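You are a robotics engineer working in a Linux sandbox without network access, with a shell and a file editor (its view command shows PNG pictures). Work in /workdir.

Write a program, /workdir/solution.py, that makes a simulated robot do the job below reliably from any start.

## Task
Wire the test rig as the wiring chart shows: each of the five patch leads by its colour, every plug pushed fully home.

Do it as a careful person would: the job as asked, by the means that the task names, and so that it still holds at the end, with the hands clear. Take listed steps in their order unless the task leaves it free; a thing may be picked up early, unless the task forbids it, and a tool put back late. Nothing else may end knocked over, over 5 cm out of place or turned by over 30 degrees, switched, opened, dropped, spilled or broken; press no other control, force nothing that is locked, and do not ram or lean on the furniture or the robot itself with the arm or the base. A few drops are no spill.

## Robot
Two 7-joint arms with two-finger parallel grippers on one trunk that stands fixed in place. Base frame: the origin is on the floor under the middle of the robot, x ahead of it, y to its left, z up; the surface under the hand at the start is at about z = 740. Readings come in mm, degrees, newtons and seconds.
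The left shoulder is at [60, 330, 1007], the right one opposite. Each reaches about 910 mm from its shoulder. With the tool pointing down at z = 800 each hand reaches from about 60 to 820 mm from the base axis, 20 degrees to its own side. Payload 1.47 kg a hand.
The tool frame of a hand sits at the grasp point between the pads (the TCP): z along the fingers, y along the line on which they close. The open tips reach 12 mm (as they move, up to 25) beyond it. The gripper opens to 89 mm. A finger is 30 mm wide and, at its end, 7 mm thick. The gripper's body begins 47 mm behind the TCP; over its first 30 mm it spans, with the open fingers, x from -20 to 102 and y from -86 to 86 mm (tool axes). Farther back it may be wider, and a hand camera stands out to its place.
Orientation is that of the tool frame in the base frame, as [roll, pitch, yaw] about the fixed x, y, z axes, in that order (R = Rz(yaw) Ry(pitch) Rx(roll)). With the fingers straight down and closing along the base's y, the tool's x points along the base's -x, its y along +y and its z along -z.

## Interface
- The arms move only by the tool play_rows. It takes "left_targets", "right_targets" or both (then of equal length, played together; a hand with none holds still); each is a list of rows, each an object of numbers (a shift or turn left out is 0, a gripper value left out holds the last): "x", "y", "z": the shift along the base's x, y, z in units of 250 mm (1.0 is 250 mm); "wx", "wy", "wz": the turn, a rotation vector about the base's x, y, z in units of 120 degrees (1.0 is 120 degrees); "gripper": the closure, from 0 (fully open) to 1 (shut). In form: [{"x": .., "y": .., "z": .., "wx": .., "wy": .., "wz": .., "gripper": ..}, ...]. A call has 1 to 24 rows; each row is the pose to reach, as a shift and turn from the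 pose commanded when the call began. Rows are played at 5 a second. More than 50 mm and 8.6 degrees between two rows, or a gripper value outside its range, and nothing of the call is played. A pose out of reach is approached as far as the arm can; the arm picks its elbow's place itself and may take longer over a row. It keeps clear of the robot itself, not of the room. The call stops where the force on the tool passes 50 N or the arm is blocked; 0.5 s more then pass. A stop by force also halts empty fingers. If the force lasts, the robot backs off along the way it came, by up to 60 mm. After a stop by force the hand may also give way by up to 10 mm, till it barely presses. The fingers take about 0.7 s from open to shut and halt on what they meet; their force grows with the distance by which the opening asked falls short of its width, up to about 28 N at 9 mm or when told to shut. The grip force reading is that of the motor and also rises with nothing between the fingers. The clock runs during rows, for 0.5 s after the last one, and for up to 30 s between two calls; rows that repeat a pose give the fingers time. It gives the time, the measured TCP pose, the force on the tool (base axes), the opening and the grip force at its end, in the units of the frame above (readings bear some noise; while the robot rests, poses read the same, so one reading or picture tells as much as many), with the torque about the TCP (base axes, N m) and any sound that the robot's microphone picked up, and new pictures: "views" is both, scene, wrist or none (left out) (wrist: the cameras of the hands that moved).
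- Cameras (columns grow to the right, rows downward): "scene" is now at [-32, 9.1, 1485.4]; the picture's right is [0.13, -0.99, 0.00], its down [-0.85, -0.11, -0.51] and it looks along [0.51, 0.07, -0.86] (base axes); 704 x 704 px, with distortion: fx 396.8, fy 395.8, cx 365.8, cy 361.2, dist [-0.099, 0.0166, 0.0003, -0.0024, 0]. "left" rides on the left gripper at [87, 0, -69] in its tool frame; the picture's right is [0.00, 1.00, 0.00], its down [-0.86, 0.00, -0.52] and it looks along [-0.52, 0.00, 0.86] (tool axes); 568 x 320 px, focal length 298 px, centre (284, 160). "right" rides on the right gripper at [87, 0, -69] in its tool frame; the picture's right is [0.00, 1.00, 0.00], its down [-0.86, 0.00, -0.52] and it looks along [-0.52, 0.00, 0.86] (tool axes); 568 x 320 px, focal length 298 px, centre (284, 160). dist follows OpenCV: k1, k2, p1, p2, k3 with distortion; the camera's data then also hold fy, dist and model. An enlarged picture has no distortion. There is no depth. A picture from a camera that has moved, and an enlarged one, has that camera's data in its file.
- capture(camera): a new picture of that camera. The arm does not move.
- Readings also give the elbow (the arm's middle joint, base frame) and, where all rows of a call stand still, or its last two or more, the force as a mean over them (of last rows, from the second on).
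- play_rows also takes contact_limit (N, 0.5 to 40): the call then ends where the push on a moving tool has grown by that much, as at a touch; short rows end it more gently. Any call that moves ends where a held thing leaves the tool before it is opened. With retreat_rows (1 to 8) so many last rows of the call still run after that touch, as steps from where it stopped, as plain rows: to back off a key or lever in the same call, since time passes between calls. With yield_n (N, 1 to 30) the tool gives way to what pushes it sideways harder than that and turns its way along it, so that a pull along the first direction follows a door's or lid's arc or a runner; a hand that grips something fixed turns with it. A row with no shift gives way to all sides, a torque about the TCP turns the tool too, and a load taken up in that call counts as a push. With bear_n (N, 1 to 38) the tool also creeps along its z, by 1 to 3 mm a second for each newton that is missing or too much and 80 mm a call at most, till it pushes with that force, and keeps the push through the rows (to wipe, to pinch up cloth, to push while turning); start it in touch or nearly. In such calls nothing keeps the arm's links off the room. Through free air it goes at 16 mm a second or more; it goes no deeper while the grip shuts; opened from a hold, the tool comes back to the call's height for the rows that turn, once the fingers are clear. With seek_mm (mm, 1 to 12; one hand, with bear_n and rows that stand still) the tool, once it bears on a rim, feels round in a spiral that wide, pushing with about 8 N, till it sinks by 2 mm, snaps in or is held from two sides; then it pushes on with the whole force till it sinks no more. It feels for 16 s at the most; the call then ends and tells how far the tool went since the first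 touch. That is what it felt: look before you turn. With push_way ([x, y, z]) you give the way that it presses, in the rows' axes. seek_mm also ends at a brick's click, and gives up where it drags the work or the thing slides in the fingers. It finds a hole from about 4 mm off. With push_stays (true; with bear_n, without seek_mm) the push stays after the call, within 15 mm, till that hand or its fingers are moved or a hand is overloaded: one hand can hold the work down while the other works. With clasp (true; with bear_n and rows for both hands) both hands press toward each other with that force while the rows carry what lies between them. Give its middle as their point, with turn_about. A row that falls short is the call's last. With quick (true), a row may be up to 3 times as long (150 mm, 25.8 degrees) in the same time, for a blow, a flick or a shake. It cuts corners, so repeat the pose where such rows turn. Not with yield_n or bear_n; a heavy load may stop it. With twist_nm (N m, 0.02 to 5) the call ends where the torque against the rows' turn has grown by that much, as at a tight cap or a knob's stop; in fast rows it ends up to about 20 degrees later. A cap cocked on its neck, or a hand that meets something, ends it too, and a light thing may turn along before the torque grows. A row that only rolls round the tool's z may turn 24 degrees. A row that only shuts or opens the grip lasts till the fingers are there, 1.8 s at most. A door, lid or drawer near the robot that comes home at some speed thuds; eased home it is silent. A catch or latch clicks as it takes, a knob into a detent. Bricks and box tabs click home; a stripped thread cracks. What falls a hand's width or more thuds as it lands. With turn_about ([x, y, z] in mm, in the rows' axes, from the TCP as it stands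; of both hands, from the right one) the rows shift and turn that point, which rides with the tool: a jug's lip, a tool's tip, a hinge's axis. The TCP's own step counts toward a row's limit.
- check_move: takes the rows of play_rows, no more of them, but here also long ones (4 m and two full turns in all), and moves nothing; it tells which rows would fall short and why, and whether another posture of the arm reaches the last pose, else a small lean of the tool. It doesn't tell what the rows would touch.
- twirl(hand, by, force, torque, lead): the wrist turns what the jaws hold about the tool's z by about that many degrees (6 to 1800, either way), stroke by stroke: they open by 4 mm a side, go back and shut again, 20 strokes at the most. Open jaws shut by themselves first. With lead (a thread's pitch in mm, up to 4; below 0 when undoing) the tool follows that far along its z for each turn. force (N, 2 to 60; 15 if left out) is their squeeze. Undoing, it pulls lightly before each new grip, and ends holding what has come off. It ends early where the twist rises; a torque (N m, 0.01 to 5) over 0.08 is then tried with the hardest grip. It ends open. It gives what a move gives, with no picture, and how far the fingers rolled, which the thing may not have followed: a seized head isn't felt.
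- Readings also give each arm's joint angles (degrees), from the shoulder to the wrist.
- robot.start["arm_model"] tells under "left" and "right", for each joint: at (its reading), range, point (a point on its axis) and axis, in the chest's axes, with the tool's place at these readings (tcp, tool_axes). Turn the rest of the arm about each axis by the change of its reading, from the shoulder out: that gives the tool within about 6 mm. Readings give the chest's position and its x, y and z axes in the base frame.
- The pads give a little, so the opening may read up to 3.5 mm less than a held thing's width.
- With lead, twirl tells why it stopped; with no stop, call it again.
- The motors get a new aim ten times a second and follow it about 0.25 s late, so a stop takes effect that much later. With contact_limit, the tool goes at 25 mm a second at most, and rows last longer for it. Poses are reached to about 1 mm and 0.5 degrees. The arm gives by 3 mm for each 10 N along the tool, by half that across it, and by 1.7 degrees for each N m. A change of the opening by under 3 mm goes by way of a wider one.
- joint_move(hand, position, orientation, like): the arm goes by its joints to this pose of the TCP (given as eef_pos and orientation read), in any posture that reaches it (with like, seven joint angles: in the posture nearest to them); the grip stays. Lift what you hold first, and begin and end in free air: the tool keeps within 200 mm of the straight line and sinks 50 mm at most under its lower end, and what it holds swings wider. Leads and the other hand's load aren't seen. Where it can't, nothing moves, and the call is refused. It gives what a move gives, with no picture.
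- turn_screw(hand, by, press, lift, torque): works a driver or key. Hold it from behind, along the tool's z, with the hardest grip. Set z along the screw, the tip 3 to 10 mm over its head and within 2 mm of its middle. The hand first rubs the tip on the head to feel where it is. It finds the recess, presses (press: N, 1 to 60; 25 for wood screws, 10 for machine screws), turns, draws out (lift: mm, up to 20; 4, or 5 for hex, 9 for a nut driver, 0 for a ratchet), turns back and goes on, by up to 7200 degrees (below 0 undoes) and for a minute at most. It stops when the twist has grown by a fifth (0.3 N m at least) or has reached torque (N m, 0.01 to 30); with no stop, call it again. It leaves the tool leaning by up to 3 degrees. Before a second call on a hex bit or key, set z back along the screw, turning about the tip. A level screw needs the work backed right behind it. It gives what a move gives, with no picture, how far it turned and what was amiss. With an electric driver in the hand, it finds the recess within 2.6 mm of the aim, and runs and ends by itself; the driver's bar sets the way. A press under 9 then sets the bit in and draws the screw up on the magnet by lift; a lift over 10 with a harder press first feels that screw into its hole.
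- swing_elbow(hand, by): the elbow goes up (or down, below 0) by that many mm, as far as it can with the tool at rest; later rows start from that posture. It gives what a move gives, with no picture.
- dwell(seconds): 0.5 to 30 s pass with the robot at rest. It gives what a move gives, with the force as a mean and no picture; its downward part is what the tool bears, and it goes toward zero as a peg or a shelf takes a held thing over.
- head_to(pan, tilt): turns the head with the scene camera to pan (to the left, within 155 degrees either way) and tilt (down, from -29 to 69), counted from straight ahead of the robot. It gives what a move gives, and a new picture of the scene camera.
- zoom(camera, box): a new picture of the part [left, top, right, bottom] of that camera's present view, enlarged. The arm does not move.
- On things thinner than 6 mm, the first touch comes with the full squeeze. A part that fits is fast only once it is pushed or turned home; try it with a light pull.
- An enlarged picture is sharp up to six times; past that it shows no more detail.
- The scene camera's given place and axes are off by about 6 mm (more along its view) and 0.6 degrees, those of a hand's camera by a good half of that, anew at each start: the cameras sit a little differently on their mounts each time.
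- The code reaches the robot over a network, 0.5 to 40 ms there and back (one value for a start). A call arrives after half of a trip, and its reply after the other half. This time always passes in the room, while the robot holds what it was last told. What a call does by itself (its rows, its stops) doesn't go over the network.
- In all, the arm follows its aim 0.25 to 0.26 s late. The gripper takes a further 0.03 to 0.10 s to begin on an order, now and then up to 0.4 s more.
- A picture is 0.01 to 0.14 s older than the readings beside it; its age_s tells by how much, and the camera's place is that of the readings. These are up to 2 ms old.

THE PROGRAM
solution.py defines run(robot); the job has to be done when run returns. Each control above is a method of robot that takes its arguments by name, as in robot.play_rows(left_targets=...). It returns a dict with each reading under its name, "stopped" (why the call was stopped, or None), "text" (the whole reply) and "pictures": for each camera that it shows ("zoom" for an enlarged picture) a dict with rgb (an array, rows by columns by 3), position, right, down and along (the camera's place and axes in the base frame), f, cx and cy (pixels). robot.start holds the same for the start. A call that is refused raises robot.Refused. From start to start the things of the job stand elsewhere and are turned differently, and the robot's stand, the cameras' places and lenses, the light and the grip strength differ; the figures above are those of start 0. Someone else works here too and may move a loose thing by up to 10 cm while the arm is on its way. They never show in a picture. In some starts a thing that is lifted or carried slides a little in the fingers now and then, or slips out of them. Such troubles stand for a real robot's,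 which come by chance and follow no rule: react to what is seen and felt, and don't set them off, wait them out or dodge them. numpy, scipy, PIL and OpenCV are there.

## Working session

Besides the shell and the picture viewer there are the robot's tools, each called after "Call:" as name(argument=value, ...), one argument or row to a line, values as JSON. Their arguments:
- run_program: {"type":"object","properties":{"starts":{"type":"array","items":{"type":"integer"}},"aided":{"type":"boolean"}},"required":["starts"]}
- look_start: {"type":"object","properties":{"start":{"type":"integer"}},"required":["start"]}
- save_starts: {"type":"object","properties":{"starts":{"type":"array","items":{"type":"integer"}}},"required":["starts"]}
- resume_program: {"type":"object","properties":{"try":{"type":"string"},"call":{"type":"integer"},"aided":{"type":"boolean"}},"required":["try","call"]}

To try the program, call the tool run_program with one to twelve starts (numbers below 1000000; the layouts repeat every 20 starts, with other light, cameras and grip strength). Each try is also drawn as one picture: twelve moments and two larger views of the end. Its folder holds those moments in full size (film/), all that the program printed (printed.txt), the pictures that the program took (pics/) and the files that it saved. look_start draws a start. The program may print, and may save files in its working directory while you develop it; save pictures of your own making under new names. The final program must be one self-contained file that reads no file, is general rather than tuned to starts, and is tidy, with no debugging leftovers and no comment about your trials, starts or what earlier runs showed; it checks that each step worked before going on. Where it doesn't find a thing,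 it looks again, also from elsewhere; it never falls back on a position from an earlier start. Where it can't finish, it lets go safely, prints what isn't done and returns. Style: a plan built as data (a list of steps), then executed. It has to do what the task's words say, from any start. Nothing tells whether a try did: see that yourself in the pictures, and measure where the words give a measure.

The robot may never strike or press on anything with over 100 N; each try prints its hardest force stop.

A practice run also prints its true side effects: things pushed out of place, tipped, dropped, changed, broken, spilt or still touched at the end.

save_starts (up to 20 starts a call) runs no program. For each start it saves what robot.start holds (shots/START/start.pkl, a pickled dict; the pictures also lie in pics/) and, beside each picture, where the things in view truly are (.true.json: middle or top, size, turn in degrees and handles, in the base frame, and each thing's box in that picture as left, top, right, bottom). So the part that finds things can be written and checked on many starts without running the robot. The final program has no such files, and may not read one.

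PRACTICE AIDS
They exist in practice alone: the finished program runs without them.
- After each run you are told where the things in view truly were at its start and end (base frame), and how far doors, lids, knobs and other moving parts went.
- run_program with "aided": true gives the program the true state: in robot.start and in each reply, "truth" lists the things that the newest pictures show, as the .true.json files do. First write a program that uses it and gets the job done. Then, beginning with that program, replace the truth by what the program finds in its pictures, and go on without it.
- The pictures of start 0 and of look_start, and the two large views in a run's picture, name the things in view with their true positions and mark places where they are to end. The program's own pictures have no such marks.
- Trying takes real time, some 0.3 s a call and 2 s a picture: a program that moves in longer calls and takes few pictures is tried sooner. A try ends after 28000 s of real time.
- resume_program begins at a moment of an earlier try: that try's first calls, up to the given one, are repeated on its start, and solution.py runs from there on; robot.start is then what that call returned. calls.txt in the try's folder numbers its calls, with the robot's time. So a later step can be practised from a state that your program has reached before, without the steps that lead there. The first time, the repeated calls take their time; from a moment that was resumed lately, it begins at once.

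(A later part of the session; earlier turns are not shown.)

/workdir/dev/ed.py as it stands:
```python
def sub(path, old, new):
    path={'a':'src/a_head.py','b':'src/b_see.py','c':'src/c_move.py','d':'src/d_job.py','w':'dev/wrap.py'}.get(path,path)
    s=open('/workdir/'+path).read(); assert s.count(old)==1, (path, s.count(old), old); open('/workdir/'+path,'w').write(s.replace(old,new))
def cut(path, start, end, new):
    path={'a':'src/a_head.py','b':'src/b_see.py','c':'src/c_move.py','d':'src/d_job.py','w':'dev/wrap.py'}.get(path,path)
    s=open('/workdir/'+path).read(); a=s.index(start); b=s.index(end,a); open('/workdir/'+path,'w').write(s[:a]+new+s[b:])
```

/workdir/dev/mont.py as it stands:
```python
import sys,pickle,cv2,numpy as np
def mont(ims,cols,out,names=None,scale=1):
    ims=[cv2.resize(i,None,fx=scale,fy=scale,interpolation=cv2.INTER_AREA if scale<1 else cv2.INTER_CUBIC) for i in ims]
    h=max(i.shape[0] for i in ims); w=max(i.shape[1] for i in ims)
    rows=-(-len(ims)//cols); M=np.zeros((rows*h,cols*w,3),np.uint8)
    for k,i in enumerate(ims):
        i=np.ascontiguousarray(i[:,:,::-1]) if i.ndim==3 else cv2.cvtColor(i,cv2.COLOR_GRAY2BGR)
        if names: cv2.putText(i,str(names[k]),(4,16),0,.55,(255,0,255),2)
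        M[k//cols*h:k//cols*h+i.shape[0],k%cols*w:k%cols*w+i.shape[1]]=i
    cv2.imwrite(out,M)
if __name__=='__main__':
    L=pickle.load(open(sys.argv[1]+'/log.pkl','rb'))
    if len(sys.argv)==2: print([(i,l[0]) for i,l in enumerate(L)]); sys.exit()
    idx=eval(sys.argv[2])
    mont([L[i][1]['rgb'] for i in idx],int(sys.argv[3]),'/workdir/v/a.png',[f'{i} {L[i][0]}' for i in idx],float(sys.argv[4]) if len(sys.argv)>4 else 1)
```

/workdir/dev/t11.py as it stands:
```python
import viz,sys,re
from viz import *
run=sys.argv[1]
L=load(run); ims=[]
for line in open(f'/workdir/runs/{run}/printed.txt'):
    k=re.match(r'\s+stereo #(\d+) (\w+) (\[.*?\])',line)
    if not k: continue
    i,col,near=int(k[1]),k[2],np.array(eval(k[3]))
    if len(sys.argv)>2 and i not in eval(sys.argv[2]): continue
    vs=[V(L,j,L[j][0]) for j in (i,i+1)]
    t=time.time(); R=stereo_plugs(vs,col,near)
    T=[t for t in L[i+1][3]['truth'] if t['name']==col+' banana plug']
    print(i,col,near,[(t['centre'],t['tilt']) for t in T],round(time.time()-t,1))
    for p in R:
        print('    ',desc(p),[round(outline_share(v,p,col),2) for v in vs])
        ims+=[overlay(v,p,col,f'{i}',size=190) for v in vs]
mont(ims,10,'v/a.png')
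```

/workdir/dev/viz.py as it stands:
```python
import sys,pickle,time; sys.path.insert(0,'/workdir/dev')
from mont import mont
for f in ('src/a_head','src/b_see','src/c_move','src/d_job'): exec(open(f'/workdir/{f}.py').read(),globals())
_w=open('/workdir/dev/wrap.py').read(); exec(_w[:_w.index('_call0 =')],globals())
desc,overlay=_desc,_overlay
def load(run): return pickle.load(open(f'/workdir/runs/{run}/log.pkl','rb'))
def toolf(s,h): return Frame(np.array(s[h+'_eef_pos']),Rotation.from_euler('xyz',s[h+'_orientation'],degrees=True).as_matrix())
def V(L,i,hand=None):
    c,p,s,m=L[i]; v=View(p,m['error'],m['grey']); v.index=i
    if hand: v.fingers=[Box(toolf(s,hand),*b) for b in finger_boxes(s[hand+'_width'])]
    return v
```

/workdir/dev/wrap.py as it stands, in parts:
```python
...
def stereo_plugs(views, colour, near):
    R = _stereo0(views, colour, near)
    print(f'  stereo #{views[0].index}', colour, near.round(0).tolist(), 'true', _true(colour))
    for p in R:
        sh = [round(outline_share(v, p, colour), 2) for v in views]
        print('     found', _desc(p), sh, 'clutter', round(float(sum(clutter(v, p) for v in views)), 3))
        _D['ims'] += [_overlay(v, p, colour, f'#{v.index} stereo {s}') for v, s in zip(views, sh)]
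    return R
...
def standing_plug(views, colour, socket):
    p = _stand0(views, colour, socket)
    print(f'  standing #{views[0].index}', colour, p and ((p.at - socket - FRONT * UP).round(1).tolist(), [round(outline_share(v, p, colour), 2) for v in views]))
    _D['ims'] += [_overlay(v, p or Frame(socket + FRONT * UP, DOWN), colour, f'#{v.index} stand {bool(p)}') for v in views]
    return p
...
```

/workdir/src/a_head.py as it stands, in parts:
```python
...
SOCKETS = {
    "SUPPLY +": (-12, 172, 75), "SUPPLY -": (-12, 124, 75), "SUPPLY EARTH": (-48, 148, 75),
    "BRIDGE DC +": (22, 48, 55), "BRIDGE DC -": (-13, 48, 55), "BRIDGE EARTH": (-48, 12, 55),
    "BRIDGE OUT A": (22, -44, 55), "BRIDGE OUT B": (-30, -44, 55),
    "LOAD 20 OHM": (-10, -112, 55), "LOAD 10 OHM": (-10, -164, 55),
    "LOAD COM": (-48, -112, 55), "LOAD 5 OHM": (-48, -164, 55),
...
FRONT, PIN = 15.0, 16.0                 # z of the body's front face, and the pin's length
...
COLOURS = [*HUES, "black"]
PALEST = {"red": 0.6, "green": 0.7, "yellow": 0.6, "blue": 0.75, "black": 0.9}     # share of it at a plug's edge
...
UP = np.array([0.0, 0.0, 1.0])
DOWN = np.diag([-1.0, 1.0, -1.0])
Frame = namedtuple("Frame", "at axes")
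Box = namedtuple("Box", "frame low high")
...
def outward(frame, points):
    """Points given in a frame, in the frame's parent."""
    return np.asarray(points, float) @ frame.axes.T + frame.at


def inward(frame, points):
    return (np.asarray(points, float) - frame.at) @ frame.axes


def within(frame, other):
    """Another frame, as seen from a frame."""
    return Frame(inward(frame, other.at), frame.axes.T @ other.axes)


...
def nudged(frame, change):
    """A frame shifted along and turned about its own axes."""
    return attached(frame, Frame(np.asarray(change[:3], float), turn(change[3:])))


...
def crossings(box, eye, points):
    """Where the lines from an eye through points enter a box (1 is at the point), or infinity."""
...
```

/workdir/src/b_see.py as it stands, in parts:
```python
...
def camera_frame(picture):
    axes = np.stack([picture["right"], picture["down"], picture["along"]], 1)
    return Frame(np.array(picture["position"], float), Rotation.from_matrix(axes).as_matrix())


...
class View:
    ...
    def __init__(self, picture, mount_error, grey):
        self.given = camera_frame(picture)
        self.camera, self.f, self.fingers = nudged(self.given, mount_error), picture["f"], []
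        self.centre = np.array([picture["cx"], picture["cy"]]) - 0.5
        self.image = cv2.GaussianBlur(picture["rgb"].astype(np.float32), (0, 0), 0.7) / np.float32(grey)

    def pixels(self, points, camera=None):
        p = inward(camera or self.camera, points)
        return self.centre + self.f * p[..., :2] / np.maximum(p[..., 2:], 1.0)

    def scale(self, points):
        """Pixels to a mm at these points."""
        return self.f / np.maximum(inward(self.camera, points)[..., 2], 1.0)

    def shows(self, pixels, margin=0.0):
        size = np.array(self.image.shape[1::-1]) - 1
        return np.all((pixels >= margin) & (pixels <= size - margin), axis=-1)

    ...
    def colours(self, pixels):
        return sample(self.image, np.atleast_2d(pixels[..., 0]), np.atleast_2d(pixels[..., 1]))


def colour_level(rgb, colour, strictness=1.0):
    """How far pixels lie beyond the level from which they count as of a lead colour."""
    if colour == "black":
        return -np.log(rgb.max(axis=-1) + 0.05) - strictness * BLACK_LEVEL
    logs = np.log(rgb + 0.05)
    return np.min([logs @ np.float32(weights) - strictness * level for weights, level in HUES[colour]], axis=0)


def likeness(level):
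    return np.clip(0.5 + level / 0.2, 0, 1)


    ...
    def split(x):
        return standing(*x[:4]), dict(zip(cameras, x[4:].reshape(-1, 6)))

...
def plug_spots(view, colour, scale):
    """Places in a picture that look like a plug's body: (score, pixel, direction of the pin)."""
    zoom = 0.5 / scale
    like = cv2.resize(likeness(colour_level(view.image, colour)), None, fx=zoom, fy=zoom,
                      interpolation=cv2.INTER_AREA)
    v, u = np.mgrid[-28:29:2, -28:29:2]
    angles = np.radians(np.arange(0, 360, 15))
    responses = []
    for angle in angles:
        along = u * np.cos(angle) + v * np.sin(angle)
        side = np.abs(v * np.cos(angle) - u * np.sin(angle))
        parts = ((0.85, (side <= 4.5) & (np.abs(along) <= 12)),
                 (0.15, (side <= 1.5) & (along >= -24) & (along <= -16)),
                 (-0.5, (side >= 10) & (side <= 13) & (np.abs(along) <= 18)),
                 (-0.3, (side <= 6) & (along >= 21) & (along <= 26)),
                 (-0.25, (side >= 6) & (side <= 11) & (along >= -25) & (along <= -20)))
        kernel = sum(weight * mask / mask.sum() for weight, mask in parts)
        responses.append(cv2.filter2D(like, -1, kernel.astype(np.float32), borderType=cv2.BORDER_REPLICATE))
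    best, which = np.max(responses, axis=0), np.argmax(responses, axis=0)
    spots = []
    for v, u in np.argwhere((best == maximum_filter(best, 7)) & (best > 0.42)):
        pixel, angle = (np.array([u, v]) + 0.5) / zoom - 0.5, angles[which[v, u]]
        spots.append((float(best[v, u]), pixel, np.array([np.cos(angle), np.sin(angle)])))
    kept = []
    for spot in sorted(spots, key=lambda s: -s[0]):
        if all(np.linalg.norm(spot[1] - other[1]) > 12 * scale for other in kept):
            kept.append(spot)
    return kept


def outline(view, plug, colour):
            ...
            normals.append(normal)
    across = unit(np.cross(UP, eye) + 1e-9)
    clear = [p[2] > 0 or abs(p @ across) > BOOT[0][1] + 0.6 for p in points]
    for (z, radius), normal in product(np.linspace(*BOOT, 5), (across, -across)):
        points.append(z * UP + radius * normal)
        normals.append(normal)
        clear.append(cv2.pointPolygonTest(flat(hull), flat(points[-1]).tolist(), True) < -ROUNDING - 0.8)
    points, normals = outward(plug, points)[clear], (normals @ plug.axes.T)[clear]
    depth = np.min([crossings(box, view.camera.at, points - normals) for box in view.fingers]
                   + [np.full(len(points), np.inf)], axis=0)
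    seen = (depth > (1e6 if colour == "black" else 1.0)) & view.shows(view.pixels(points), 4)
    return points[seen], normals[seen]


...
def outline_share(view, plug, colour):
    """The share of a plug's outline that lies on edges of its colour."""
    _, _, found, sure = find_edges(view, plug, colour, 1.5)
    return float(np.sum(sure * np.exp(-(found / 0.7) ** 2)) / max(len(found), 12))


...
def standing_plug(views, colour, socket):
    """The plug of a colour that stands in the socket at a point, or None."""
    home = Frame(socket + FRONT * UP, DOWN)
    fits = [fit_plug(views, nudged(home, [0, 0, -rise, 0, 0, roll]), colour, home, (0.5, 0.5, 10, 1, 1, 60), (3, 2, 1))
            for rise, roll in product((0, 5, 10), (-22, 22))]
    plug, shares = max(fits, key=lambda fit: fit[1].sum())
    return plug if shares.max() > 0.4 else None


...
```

View /workdir/runs/014_start14/film.png

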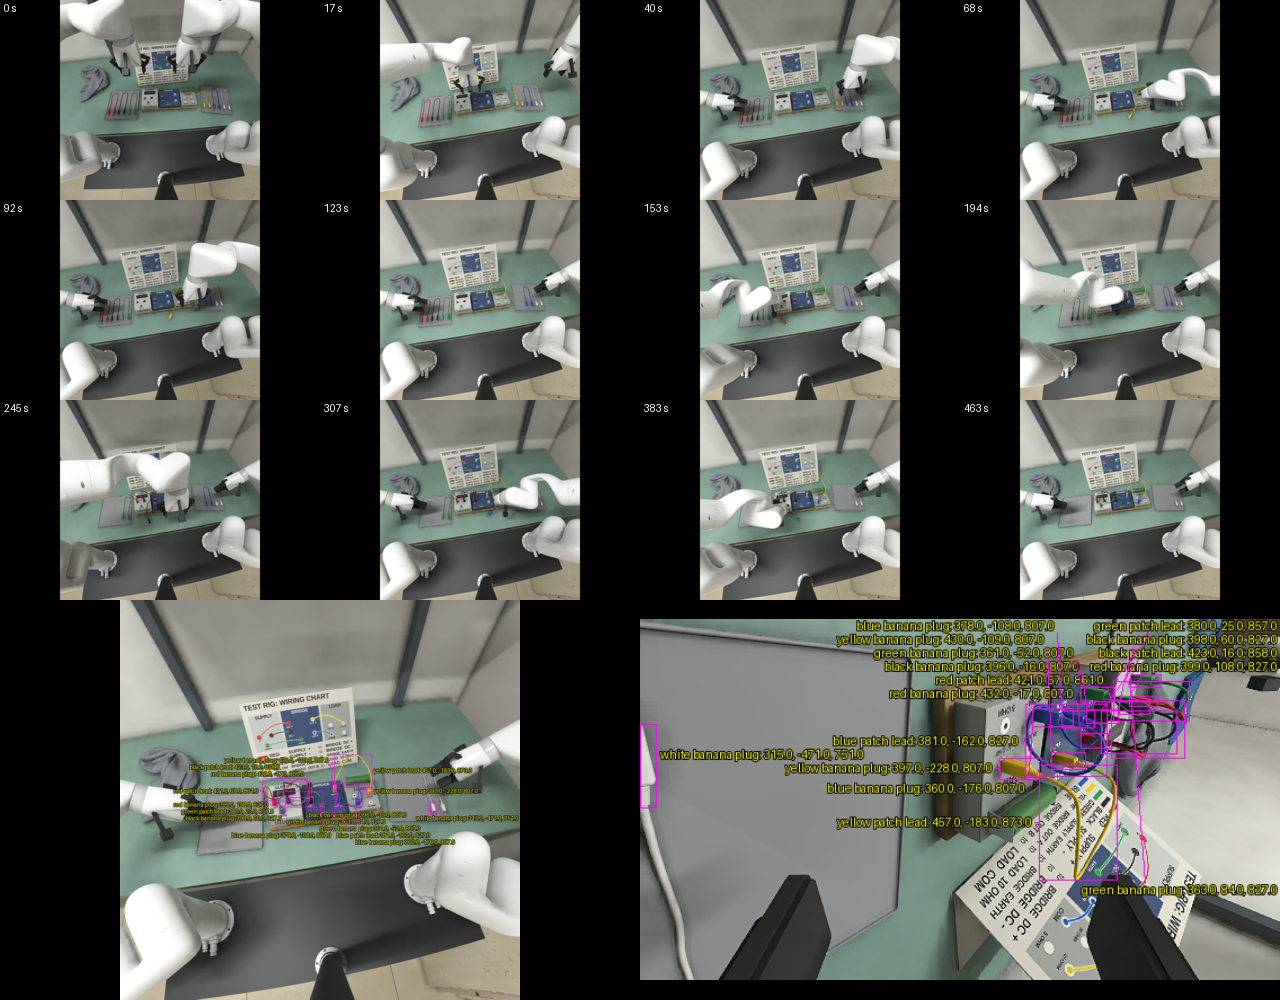

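```bash
cd /workdir; python3 dev/mont.py runs/014_start14 "[20,21,55,56,57,71,72,73,74,75,76,78]" 3 0.95; ls runs/014_start14
```

```text
calls.txt
film
film.png
fits0.png
fits1.png
fits2.png
fits3.png
log.pkl
pics
printed.txt
solution.py
states.pkl
```

View /workdir/v/a.png

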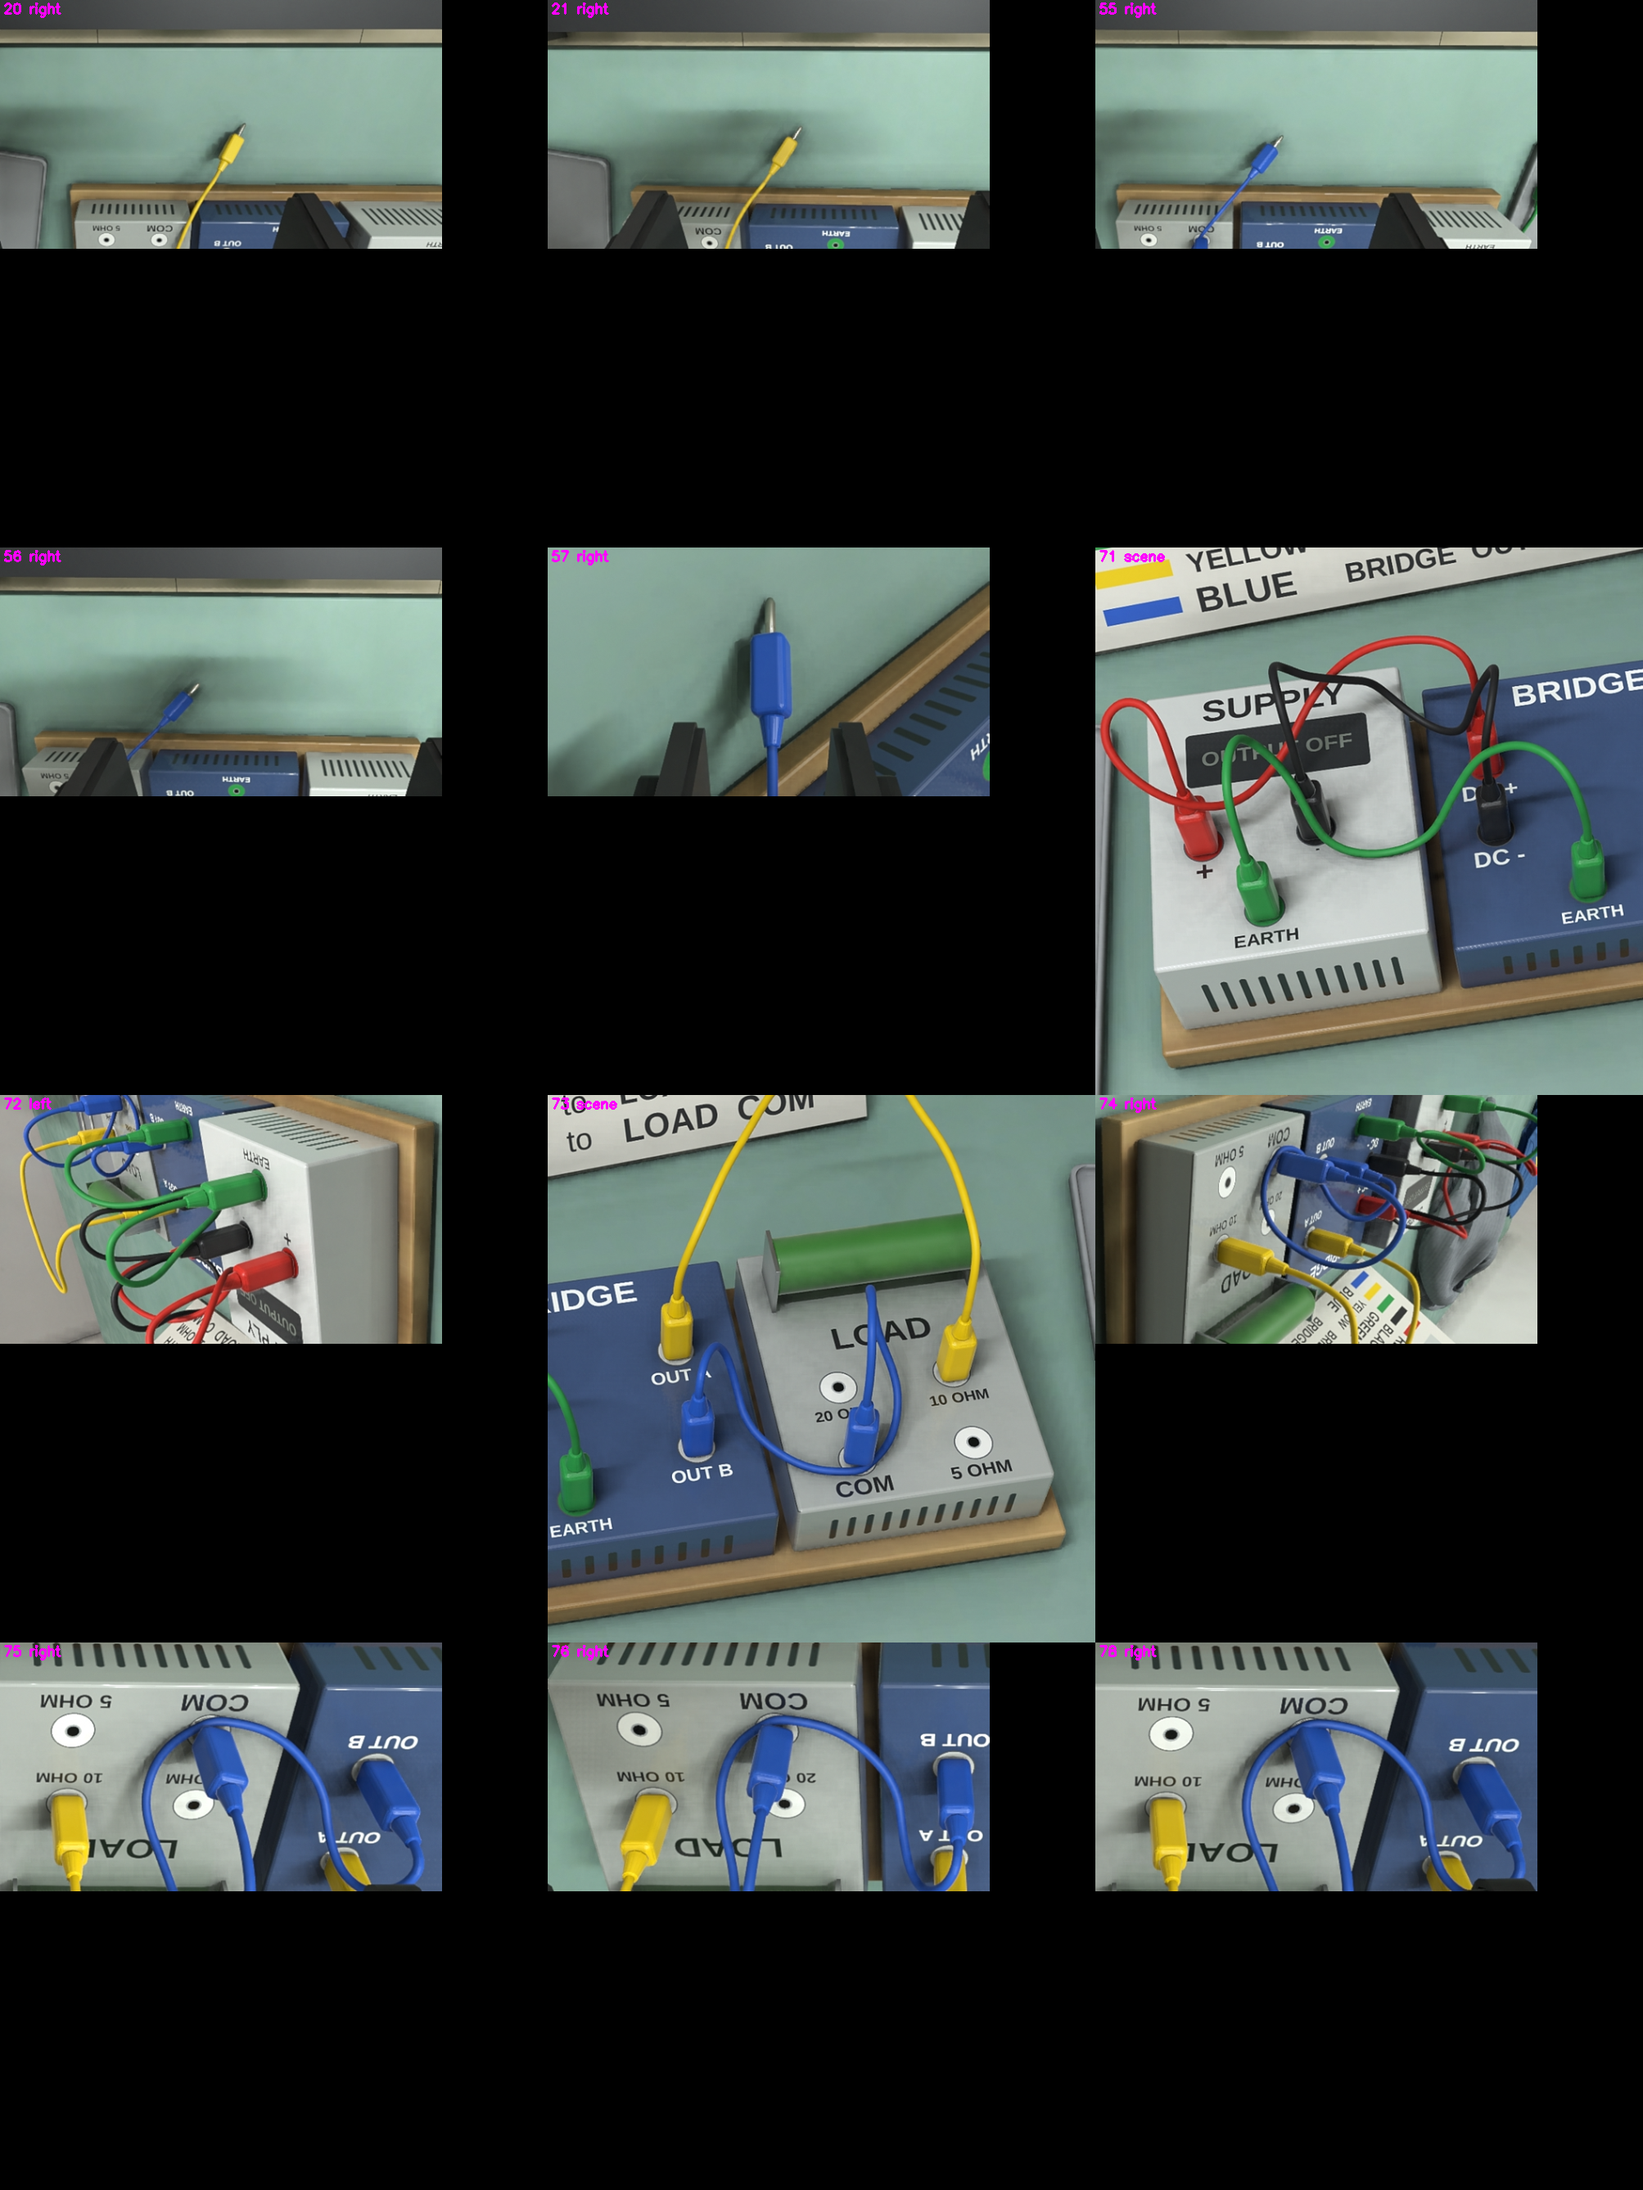

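```bash
cd /workdir; cat > dev/t14.py <<'E'
import viz
from viz import *
L=load('014_start14')
vs=[V(L,j,L[j][0]) for j in (20,21)]
near=np.array([248,-117,761.])
ims=[]
for v in vs:
    print(L[v.index][3]['grey'])
    px=v.pixels(np.array([277,-101,755.])); rgb=v.colours(px[None])[0,0]; print(rgb,np.log(rgb+.05)@[0,1,-1],np.log(rgb+.05)@[1,-1,0])
    print([(round(s,2),p.round()) for s,p,w in plug_spots(v,'yellow',v.scale(near))],px)
    ims.append((likeness(colour_level(v.image,'yellow'))*255).astype(np.uint8))
mont(ims,2,'v/a.png')
# levels of true plugs over all hand views
import collections
for run in ('014_start14','009_start0'):
  L=load(run); A=collections.defaultdict(list)
  for i,(c,p,s,m) in enumerate(L):
    if i<14: continue
    v=V(L,i)
    for t in m['truth']:
        if 'banana' not in t['name']: continue
        col=t['name'].split()[0]
        if col not in COLOURS: continue
        P=np.array(t['centre']); px=v.pixels(P)
        if inward(v.camera,P)[2]>50 and v.shows(px,10):
            A[col,c].append(float(colour_level(v.colours(px[None])[0,0],col)))
  for k in sorted(A): print(run,k,np.percentile(A[k],[10,25,50,90]).round(2),len(A[k]))
E
python3 dev/t14.py
```

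```text
[171.96707726 180.42190075 171.57213092]
[1.4033421 1.2068632 0.4375278] 0.9470269531011581 0.14524675905704498
[(0.49, array([297., 187.]))] [298.22377647 191.60243006]
[171.96707726 180.42190075 171.57213092]
[1.250488   1.0431361  0.42341453] 0.8368345946073532 0.1736888736486435
[] [305.67046919 191.80891126]
014_start14 ('black', 'left') [-0.64 -0.06  0.09  0.48] 28
014_start14 ('black', 'right') [0.31 0.56 0.73 1.13] 11
014_start14 ('black', 'scene') [-0.42 -0.4   0.1   0.44] 10
014_start14 ('blue', 'left') [-0.93 -0.67  0.08  0.22] 8
014_start14 ('blue', 'right') [0.01 0.06 0.15 0.23] 33
014_start14 ('blue', 'scene') [0.21 0.22 0.22 0.23] 12
014_start14 ('green', 'left') [0.13 0.25 0.31 0.35] 28
014_start14 ('green', 'right') [-0.12  0.17  0.21  0.23] 6
014_start14 ('green', 'scene') [0.3  0.31 0.32 0.33] 14
014_start14 ('red', 'left') [-0.65  0.03  0.42  0.55] 23
014_start14 ('red', 'right') [-1.35 -0.71  0.23  0.36] 13
014_start14 ('red', 'scene') [-1.36 -1.29  0.39  0.41] 10
014_start14 ('yellow', 'left') [-1.04 -1.03 -0.63  0.35] 12
014_start14 ('yellow', 'right') [-1.1  -0.04  0.22  0.34] 30
014_start14 ('yellow', 'scene') [0.07 0.32 0.33 0.34] 14
009_start0 ('black', 'left') [-0.12 -0.05  0.02  0.26] 48
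009_start0 ('black', 'scene') [0.1  0.11 0.12 0.16] 56
009_start0 ('blue', 'left') [-0.79 -0.54  0.17  0.23] 12
009_start0 ('blue', 'right') [-0.05  0.05  0.12  0.21] 28
009_start0 ('blue', 'scene') [0.19 0.19 0.23 0.26] 104
009_start0 ('green', 'left') [0.23 0.25 0.28 0.35] 51
009_start0 ('green', 'right') [-0.27 -0.05  0.21  0.24] 6
009_start0 ('green', 'scene') [0.29 0.29 0.31 0.38] 144
009_start0 ('red', 'left') [0.1  0.19 0.39 0.51] 55
009_start0 ('red', 'right') [-1.18 -1.02 -0.87  0.27] 6
009_start0 ('red', 'scene') [0.21 0.22 0.41 0.42] 122
009_start0 ('yellow', 'left') [-1.01 -1.   -0.71  0.33] 20
009_start0 ('yellow', 'right') [-0.    0.19  0.29  0.34] 29
009_start0 ('yellow', 'scene') [0.33 0.34 0.34 0.34] 127
```

```bash
cd /workdir/dev; python3 - <<'E'
from ed import *
sub('b',"like = cv2.resize(likeness(colour_level(view.image, colour)), None, fx=zoom, fy=zoom,\n                      interpolation=cv2.INTER_AREA)",
"like = likeness(colour_level(view.image, colour, (1 + PALEST[colour]) / 2))\n    like = cv2.resize(like, None, fx=zoom, fy=zoom, interpolation=cv2.INTER_AREA)")
sub('b',"""        self.camera, self.f, self.fingers = nudged(self.given, mount_error), picture["f"], []
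""","""        self.camera, self.f = nudged(self.given, mount_error), picture["f"]
        self.fingers, self.blind = [], []       # boxes that hide a plug; boxes against which it is not told
""")
cut('b',"    depth = np.min([crossings(box","    return points[seen]","""    seen = view.shows(view.pixels(points), 4)
    for boxes, depth in ((view.fingers, 1e6 if colour == "black" else 1), (view.blind, 1e6)):
        for box in boxes:
            seen &= crossings(box, view.camera.at, points - normals) > depth
""")
sub('b',"""    home = Frame(socket + FRONT * UP, DOWN)
""","""    home = Frame(socket + FRONT * UP, DOWN)
    for view in views:
        view.blind = [Box(Frame(socket, np.eye(3)), (-9, -9, 0), (9, 9, 7))]
""")
E
cd ..; cat > dev/t15.py <<'E'
import viz,sys
from viz import *
L=load(sys.argv[1]); sets=eval(sys.argv[2]); ims=[]
W={'SUPPLY +':'red','BRIDGE DC +':'red','SUPPLY -':'black','BRIDGE DC -':'black','SUPPLY EARTH':'green','BRIDGE EARTH':'green','BRIDGE OUT A':'yellow','LOAD 10 OHM':'yellow','BRIDGE OUT B':'blue','LOAD COM':'blue'}
for idx in sets:
    m=L[idx[-1]][3]; rig=Frame(*m['rig']); vs=[V(L,i) for i in idx]
    for name,col in W.items():
        pt=outward(rig,SOCKETS[name])
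        T=[t['centre'] for t in m['truth'] if t['name']==col+' banana plug' and np.linalg.norm(t['centre']-pt)<25]
        use=[v for v in vs if v.shows(v.pixels(pt+20*UP),10)]
        if not T or not use: continue
        p=standing_plug(use,col,pt)
        if not p: print(idx,name,None); continue
        print(idx,f'{name:14}',(p.at-pt-FRONT*UP).round(1),'true',round(T[0][2]-752-SOCKETS[name][2]),[(v.index,round(outline_share(v,p,col),2)) for v in use])
        ims+=[overlay(v,p,col,f'{v.index} {name}',size=190,mm=28) for v in use]
mont(ims[:60],10,'v/a.png')
E
python3 dev/t15.py 014_start14 "[(71,72,73,74),(75,76),(78,79),(81,82,83,84)]"; python3 dev/t11.py 014_start14 "[20,35,45,55,60]" | cut -c1-150; python3 dev/t15.py 014_start14 "[(71,72,73,74),(75,76),(78,79)]" > /dev/null
```

```text
(71, 72, 73, 74) SUPPLY +       [-0.3 -0.1  0.1] true 0 [(71, 0.82), (72, 0.74), (74, 0.56)]
(71, 72, 73, 74) BRIDGE DC +    [-0.3  0.2  1. ] true 0 [(71, 0.95), (72, 0.09), (74, 0.47)]
(71, 72, 73, 74) SUPPLY -       [-0.5 -0.  -0.3] true 0 [(71, 0.69), (72, 0.78), (74, 0.43)]
(71, 72, 73, 74) BRIDGE DC -    [-0.1  0.1 -0.4] true 0 [(71, 0.99), (72, 0.09), (74, 0.59)]
(71, 72, 73, 74) SUPPLY EARTH   [-0.  -0.1  1. ] true 0 [(71, 0.71), (72, 0.49), (74, 0.84)]
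(71, 72, 73, 74) BRIDGE EARTH   [-0.4 -0.6  1.1] true 0 [(71, 0.9), (72, 0.69), (73, 0.89), (74, 0.83)]
(71, 72, 73, 74) BRIDGE OUT A   [-0.1 -0.1  0.8] true 0 [(72, 0.25), (73, 0.91), (74, 0.92)]
(71, 72, 73, 74) LOAD 10 OHM    [ 0.2 -0.2  0.1] true 0 [(72, 0.33), (73, 0.89), (74, 0.93)]
(71, 72, 73, 74) BRIDGE OUT B   [-0.1  0.   0.7] true 0 [(72, 0.42), (73, 0.87), (74, 0.71)]
(71, 72, 73, 74) LOAD COM       [-0.1  0.   3.3] true 3 [(72, 0.85), (73, 0.68), (74, 0.48)]
(75, 76) LOAD 10 OHM    [-0.2  0.3  0.1] true 0 [(75, 0.87), (76, 0.96)]
(75, 76) BRIDGE OUT B   [-0.1  0.5 -0.2] true 0 [(75, 0.95), (76, 0.85)]
(75, 76) LOAD COM       [0.2 0.4 3.1] true 3 [(75, 0.97), (76, 0.97)]
(78, 79) LOAD 10 OHM    [0.2 0.9 0. ] true 0 [(78, 0.75), (79, 0.96)]
(78, 79) BRIDGE OUT B   [0.5 0.5 2. ] true 0 [(78, 0.93), (79, 0.5)]
(78, 79) LOAD COM       [0.5 0.8 2. ] true 0 [(78, 0.79), (79, 0.66)]
(81, 82, 83, 84) SUPPLY +       [-0.4 -0.  -0.2] true 0 [(81, 0.7), (82, 0.77), (84, 0.56)]
(81, 82, 83, 84) BRIDGE DC +    [-0.4  0.2  0.2] true 0 [(81, 0.96), (82, 0.09), (84, 0.58)]
(81, 82, 83, 84) SUPPLY -       [-0.5 -0.  -0.3] true 0 [(81, 0.66), (82, 0.72), (84, 0.47)]
(81, 82, 83, 84) BRIDGE DC -    [-0.2  0.  -0.4] true 0 [(81, 0.95), (82, 0.08), (84, 0.61)]
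(81, 82, 83, 84) SUPPLY EARTH   [-0.5  0.  -0.2] true 0 [(81, 0.8), (82, 0.75)]
(81, 82, 83, 84) BRIDGE EARTH   [-0.4 -0.5  1. ] true 0 [(81, 0.98), (82, 0.69), (83, 0.96), (84, 0.88)]
(81, 82, 83, 84) BRIDGE OUT A   [-0.3 -0.1  0.8] true 0 [(82, 0.34), (83, 0.9), (84, 0.88)]
(81, 82, 83, 84) LOAD 10 OHM    [ 0.1 -0.1  0.1] true 0 [(82, 0.35), (83, 0.93), (84, 0.94)]
(81, 82, 83, 84) BRIDGE OUT B   [-0.2  0.1  1.3] true 0 [(82, 0.38), (83, 0.93), (84, 0.8)]
(81, 82, 83, 84) LOAD COM       [-0.   0.2  0.4] true 0 [(82, 0.86), (83, 0.72), (84, 0.45)]
20 yellow [ 248. -117.  761.] [([277.0, -101.0, 755.0], 59), ([397.0, -228.0, 807.0], 0)] 3.4
     c[278.7, -100.5, 750.1] psi -36 tilt 59.4 roll 0 [0.59, 0.89]
35 red [249.  -1. 761.] [([271.0, 97.0, 760.0], 47), ([399.0, 108.0, 827.0], 0)] 1.3
     c[270.4, 97.6, 757.7] psi 22 tilt 45.4 roll -11 [0.92, 0.77]
45 black [249. -49. 761.] [([263.0, 45.0, 758.0], 52), ([398.0, 60.0, 827.0], 0)] 2.7
     c[261.8, 44.9, 758.8] psi 12 tilt 50.9 roll -18 [0.92, 0.81]
55 blue [249. -65. 761.] [([287.0, -111.0, 755.0], 60), ([360.0, -175.0, 808.0], 2)] 1.4
     c[287.9, -109.9, 751.4] psi -46 tilt 60.2 roll 32 [0.92, 0.93]
60 green [326. 192. 752.] [([332.0, 231.0, 751.0], 90), ([325.0, 192.0, 751.0], 90)] 4.6
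     c[326.6, 190.2, 749.8] psi -4 tilt 89.9 roll 0 [0.9, 0.87]
     c[334.1, 230.0, 749.0] psi -6 tilt 93.3 roll -2 [0.84, 0.9]
     c[365.4, 81.1, 813.1] psi 144 tilt 38.5 roll -9 [0.45, 0.75]
```

View /workdir/v/a.png

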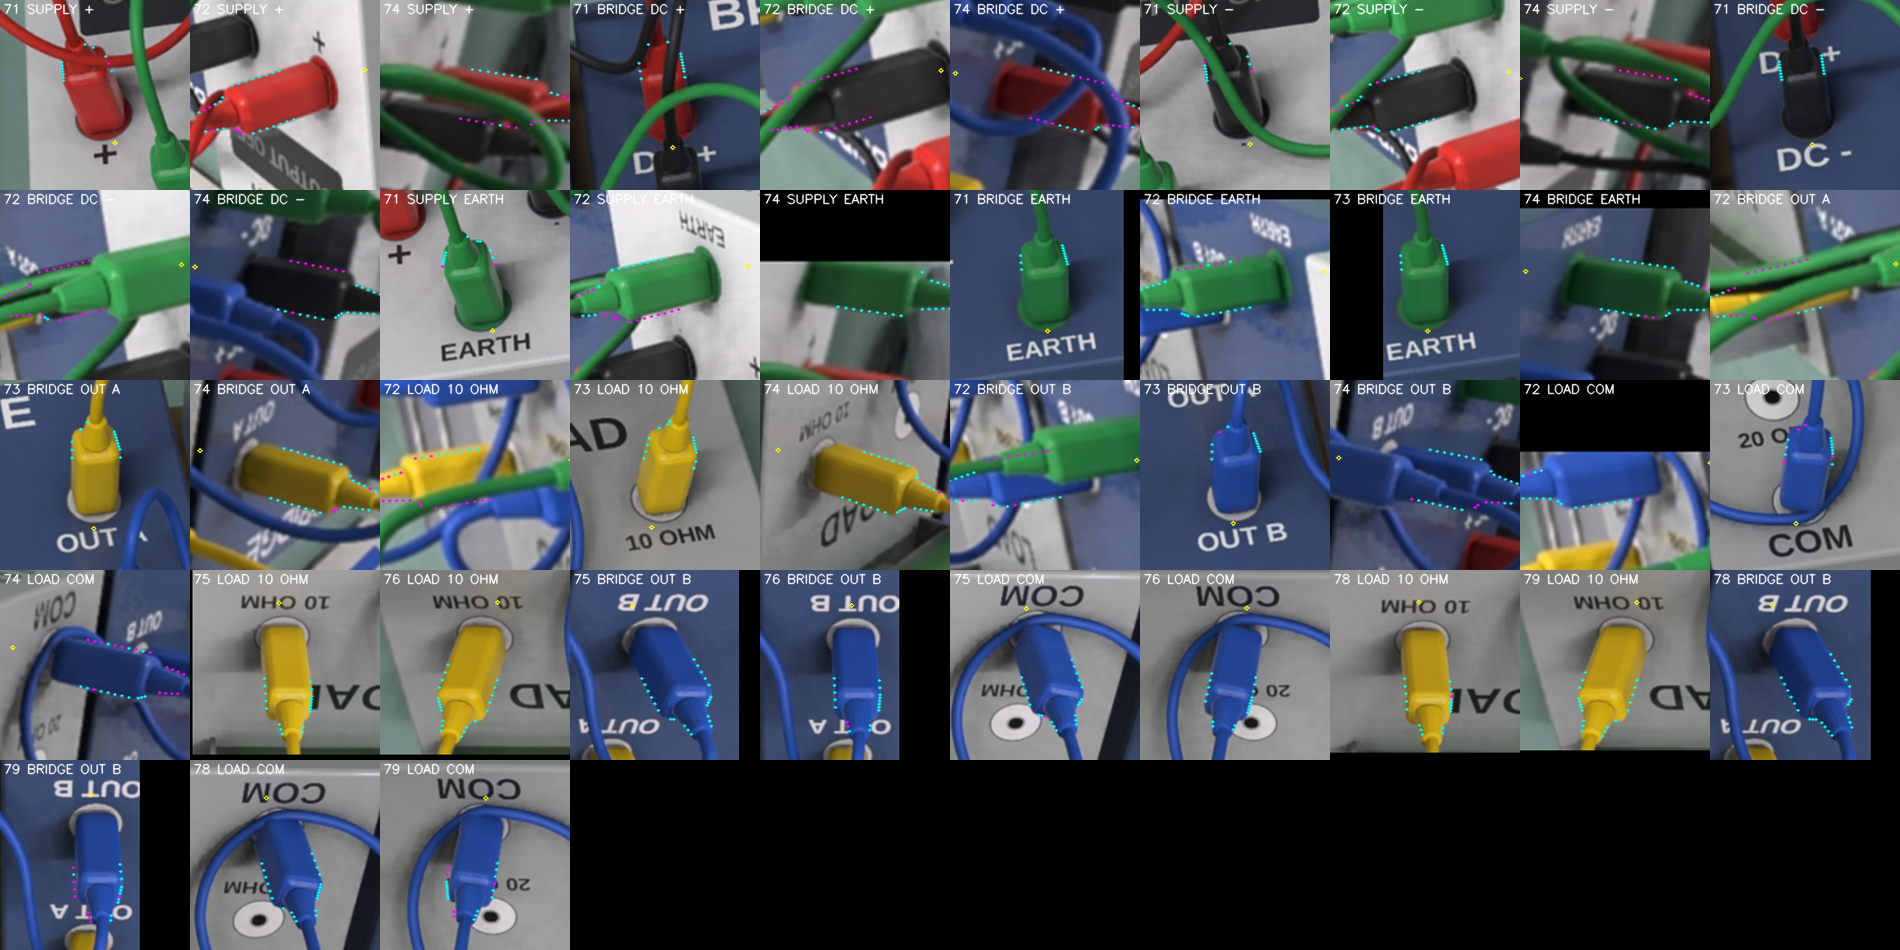

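```bash
cd /workdir; cat > dev/t16.py <<'E'
import viz,sys,re
from viz import *
run=sys.argv[1]; L=load(run)
for line in open(f'/workdir/runs/{run}/printed.txt'):
    k=re.match(r'\s+stereo #(\d+) (\w+) (\[.*?\])',line)
    if not k: continue
    i,col,near=int(k[1]),k[2],np.array(eval(k[3]))
    vs=[V(L,j,L[j][0]) for j in (i,i+1)]
    T=[np.array(t['centre']) for t in L[i+1][3]['truth'] if t['name']==col+' banana plug' and t['centre'][2]<780]
    R=[p for p in stereo_plugs(vs,col,near) if p.at[2]<780]
    E=np.mean([min((outward(p,[0,0,3])-t for t in T),key=np.linalg.norm) for p in R],0)
    out=[]
    for j in (i,i+1):
        c,p,s,m=L[j]; w=within(toolf(s,c),camera_frame(p))
        out.append((p.get('age_s'),w.at.round(1).tolist()))
    print(i,col,E.round(1),out)
for j in (75,76,78,79):
    c,p,s,m=L[j]; w=within(toolf(s,c),camera_frame(p)); print(j,p.get('age_s'),w.at.round(1),s[c+'_eef_pos'],s[c+'_orientation'],s[c+'_joint angles'])
print(L[75][1].keys())
E
python3 dev/t16.py 014_start14
```

```text
15 yellow [ 1.4  1.2 -1. ] [(0.115, [87.0, 0.5, -69.5]), (0.109, [86.7, 0.4, -69.9])]
20 yellow [ 1.7  0.5 -4.9] [(0.102, [86.9, 0.3, -70.1]), (0.116, [86.8, 0.6, -70.0])]
25 yellow [-0.7  0.6  1. ] [(0.103, [86.9, 0.4, -69.9]), (0.113, [86.6, 0.0, -70.0])]
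30 red [ 1.8 -0.8 -3.1] [(0.111, [87.5, -0.6, -69.2]), (0.105, [87.2, -0.5, -69.1])]
35 red [-0.6  0.6 -2.3] [(0.105, [87.3, -0.6, -69.2]), (0.113, [87.6, -0.7, -69.1])]
40 black [ 1.6 -1.7 -1.4] [(0.094, [87.3, -0.8, -69.1]), (0.111, [87.0, -0.6, -69.3])]
45 black [-1.2 -0.1  0.8] [(0.117, [87.3, -0.6, -69.3]), (0.117, [87.3, -0.7, -69.5])]
50 blue [0.2 0.3 2. ] [(0.105, [86.6, 0.2, -70.2]), (0.1, [86.9, -0.0, -70.2])]
55 blue [ 0.9  1.1 -3.6] [(0.104, [86.8, 0.0, -70.1]), (0.108, [86.8, 0.0, -69.9])]
60 green [ 1.9 -1.4 -1.6] [(0.113, [87.4, -1.2, -69.0]), (0.107, [87.5, -0.6, -69.2])]
65 green [-1.7 -0.2  2.8] [(0.117, [87.4, -0.7, -69.4]), (0.103, [87.4, -0.6, -69.3])]
75 0.096 [ 86.7   0.2 -70.1] [251.3, -258.1, 991.1] [-179.6, 5.1, 179.9] [64.8, -72.1, -24.9, 156.7, -28.1, 90.8, -124.8]
76 0.117 [ 86.6   0.1 -70.1] [248.7, -123.0, 989.2] [179.9, 4.7, 179.8] [76.8, -45.7, -20.6, 148.9, -19.6, 73.5, -112.6]
78 0.113 [ 86.6   0.2 -69.6] [249.0, -255.1, 990.4] [-180.0, 4.9, 179.7] [47.8, -66.5, -15.4, 158.1, -17.4, 84.1, -137.3]
79 0.107 [ 86.8   0.1 -70.2] [250.4, -125.5, 990.5] [-180.0, 5.0, -179.9] [57.3, -43.2, -5.8, 149.6, -8.4, 70.5, -124.6]
dict_keys(['position', 'right', 'down', 'along', 'f', 'cx', 'cy', 'age_s', 'rgb'])
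```

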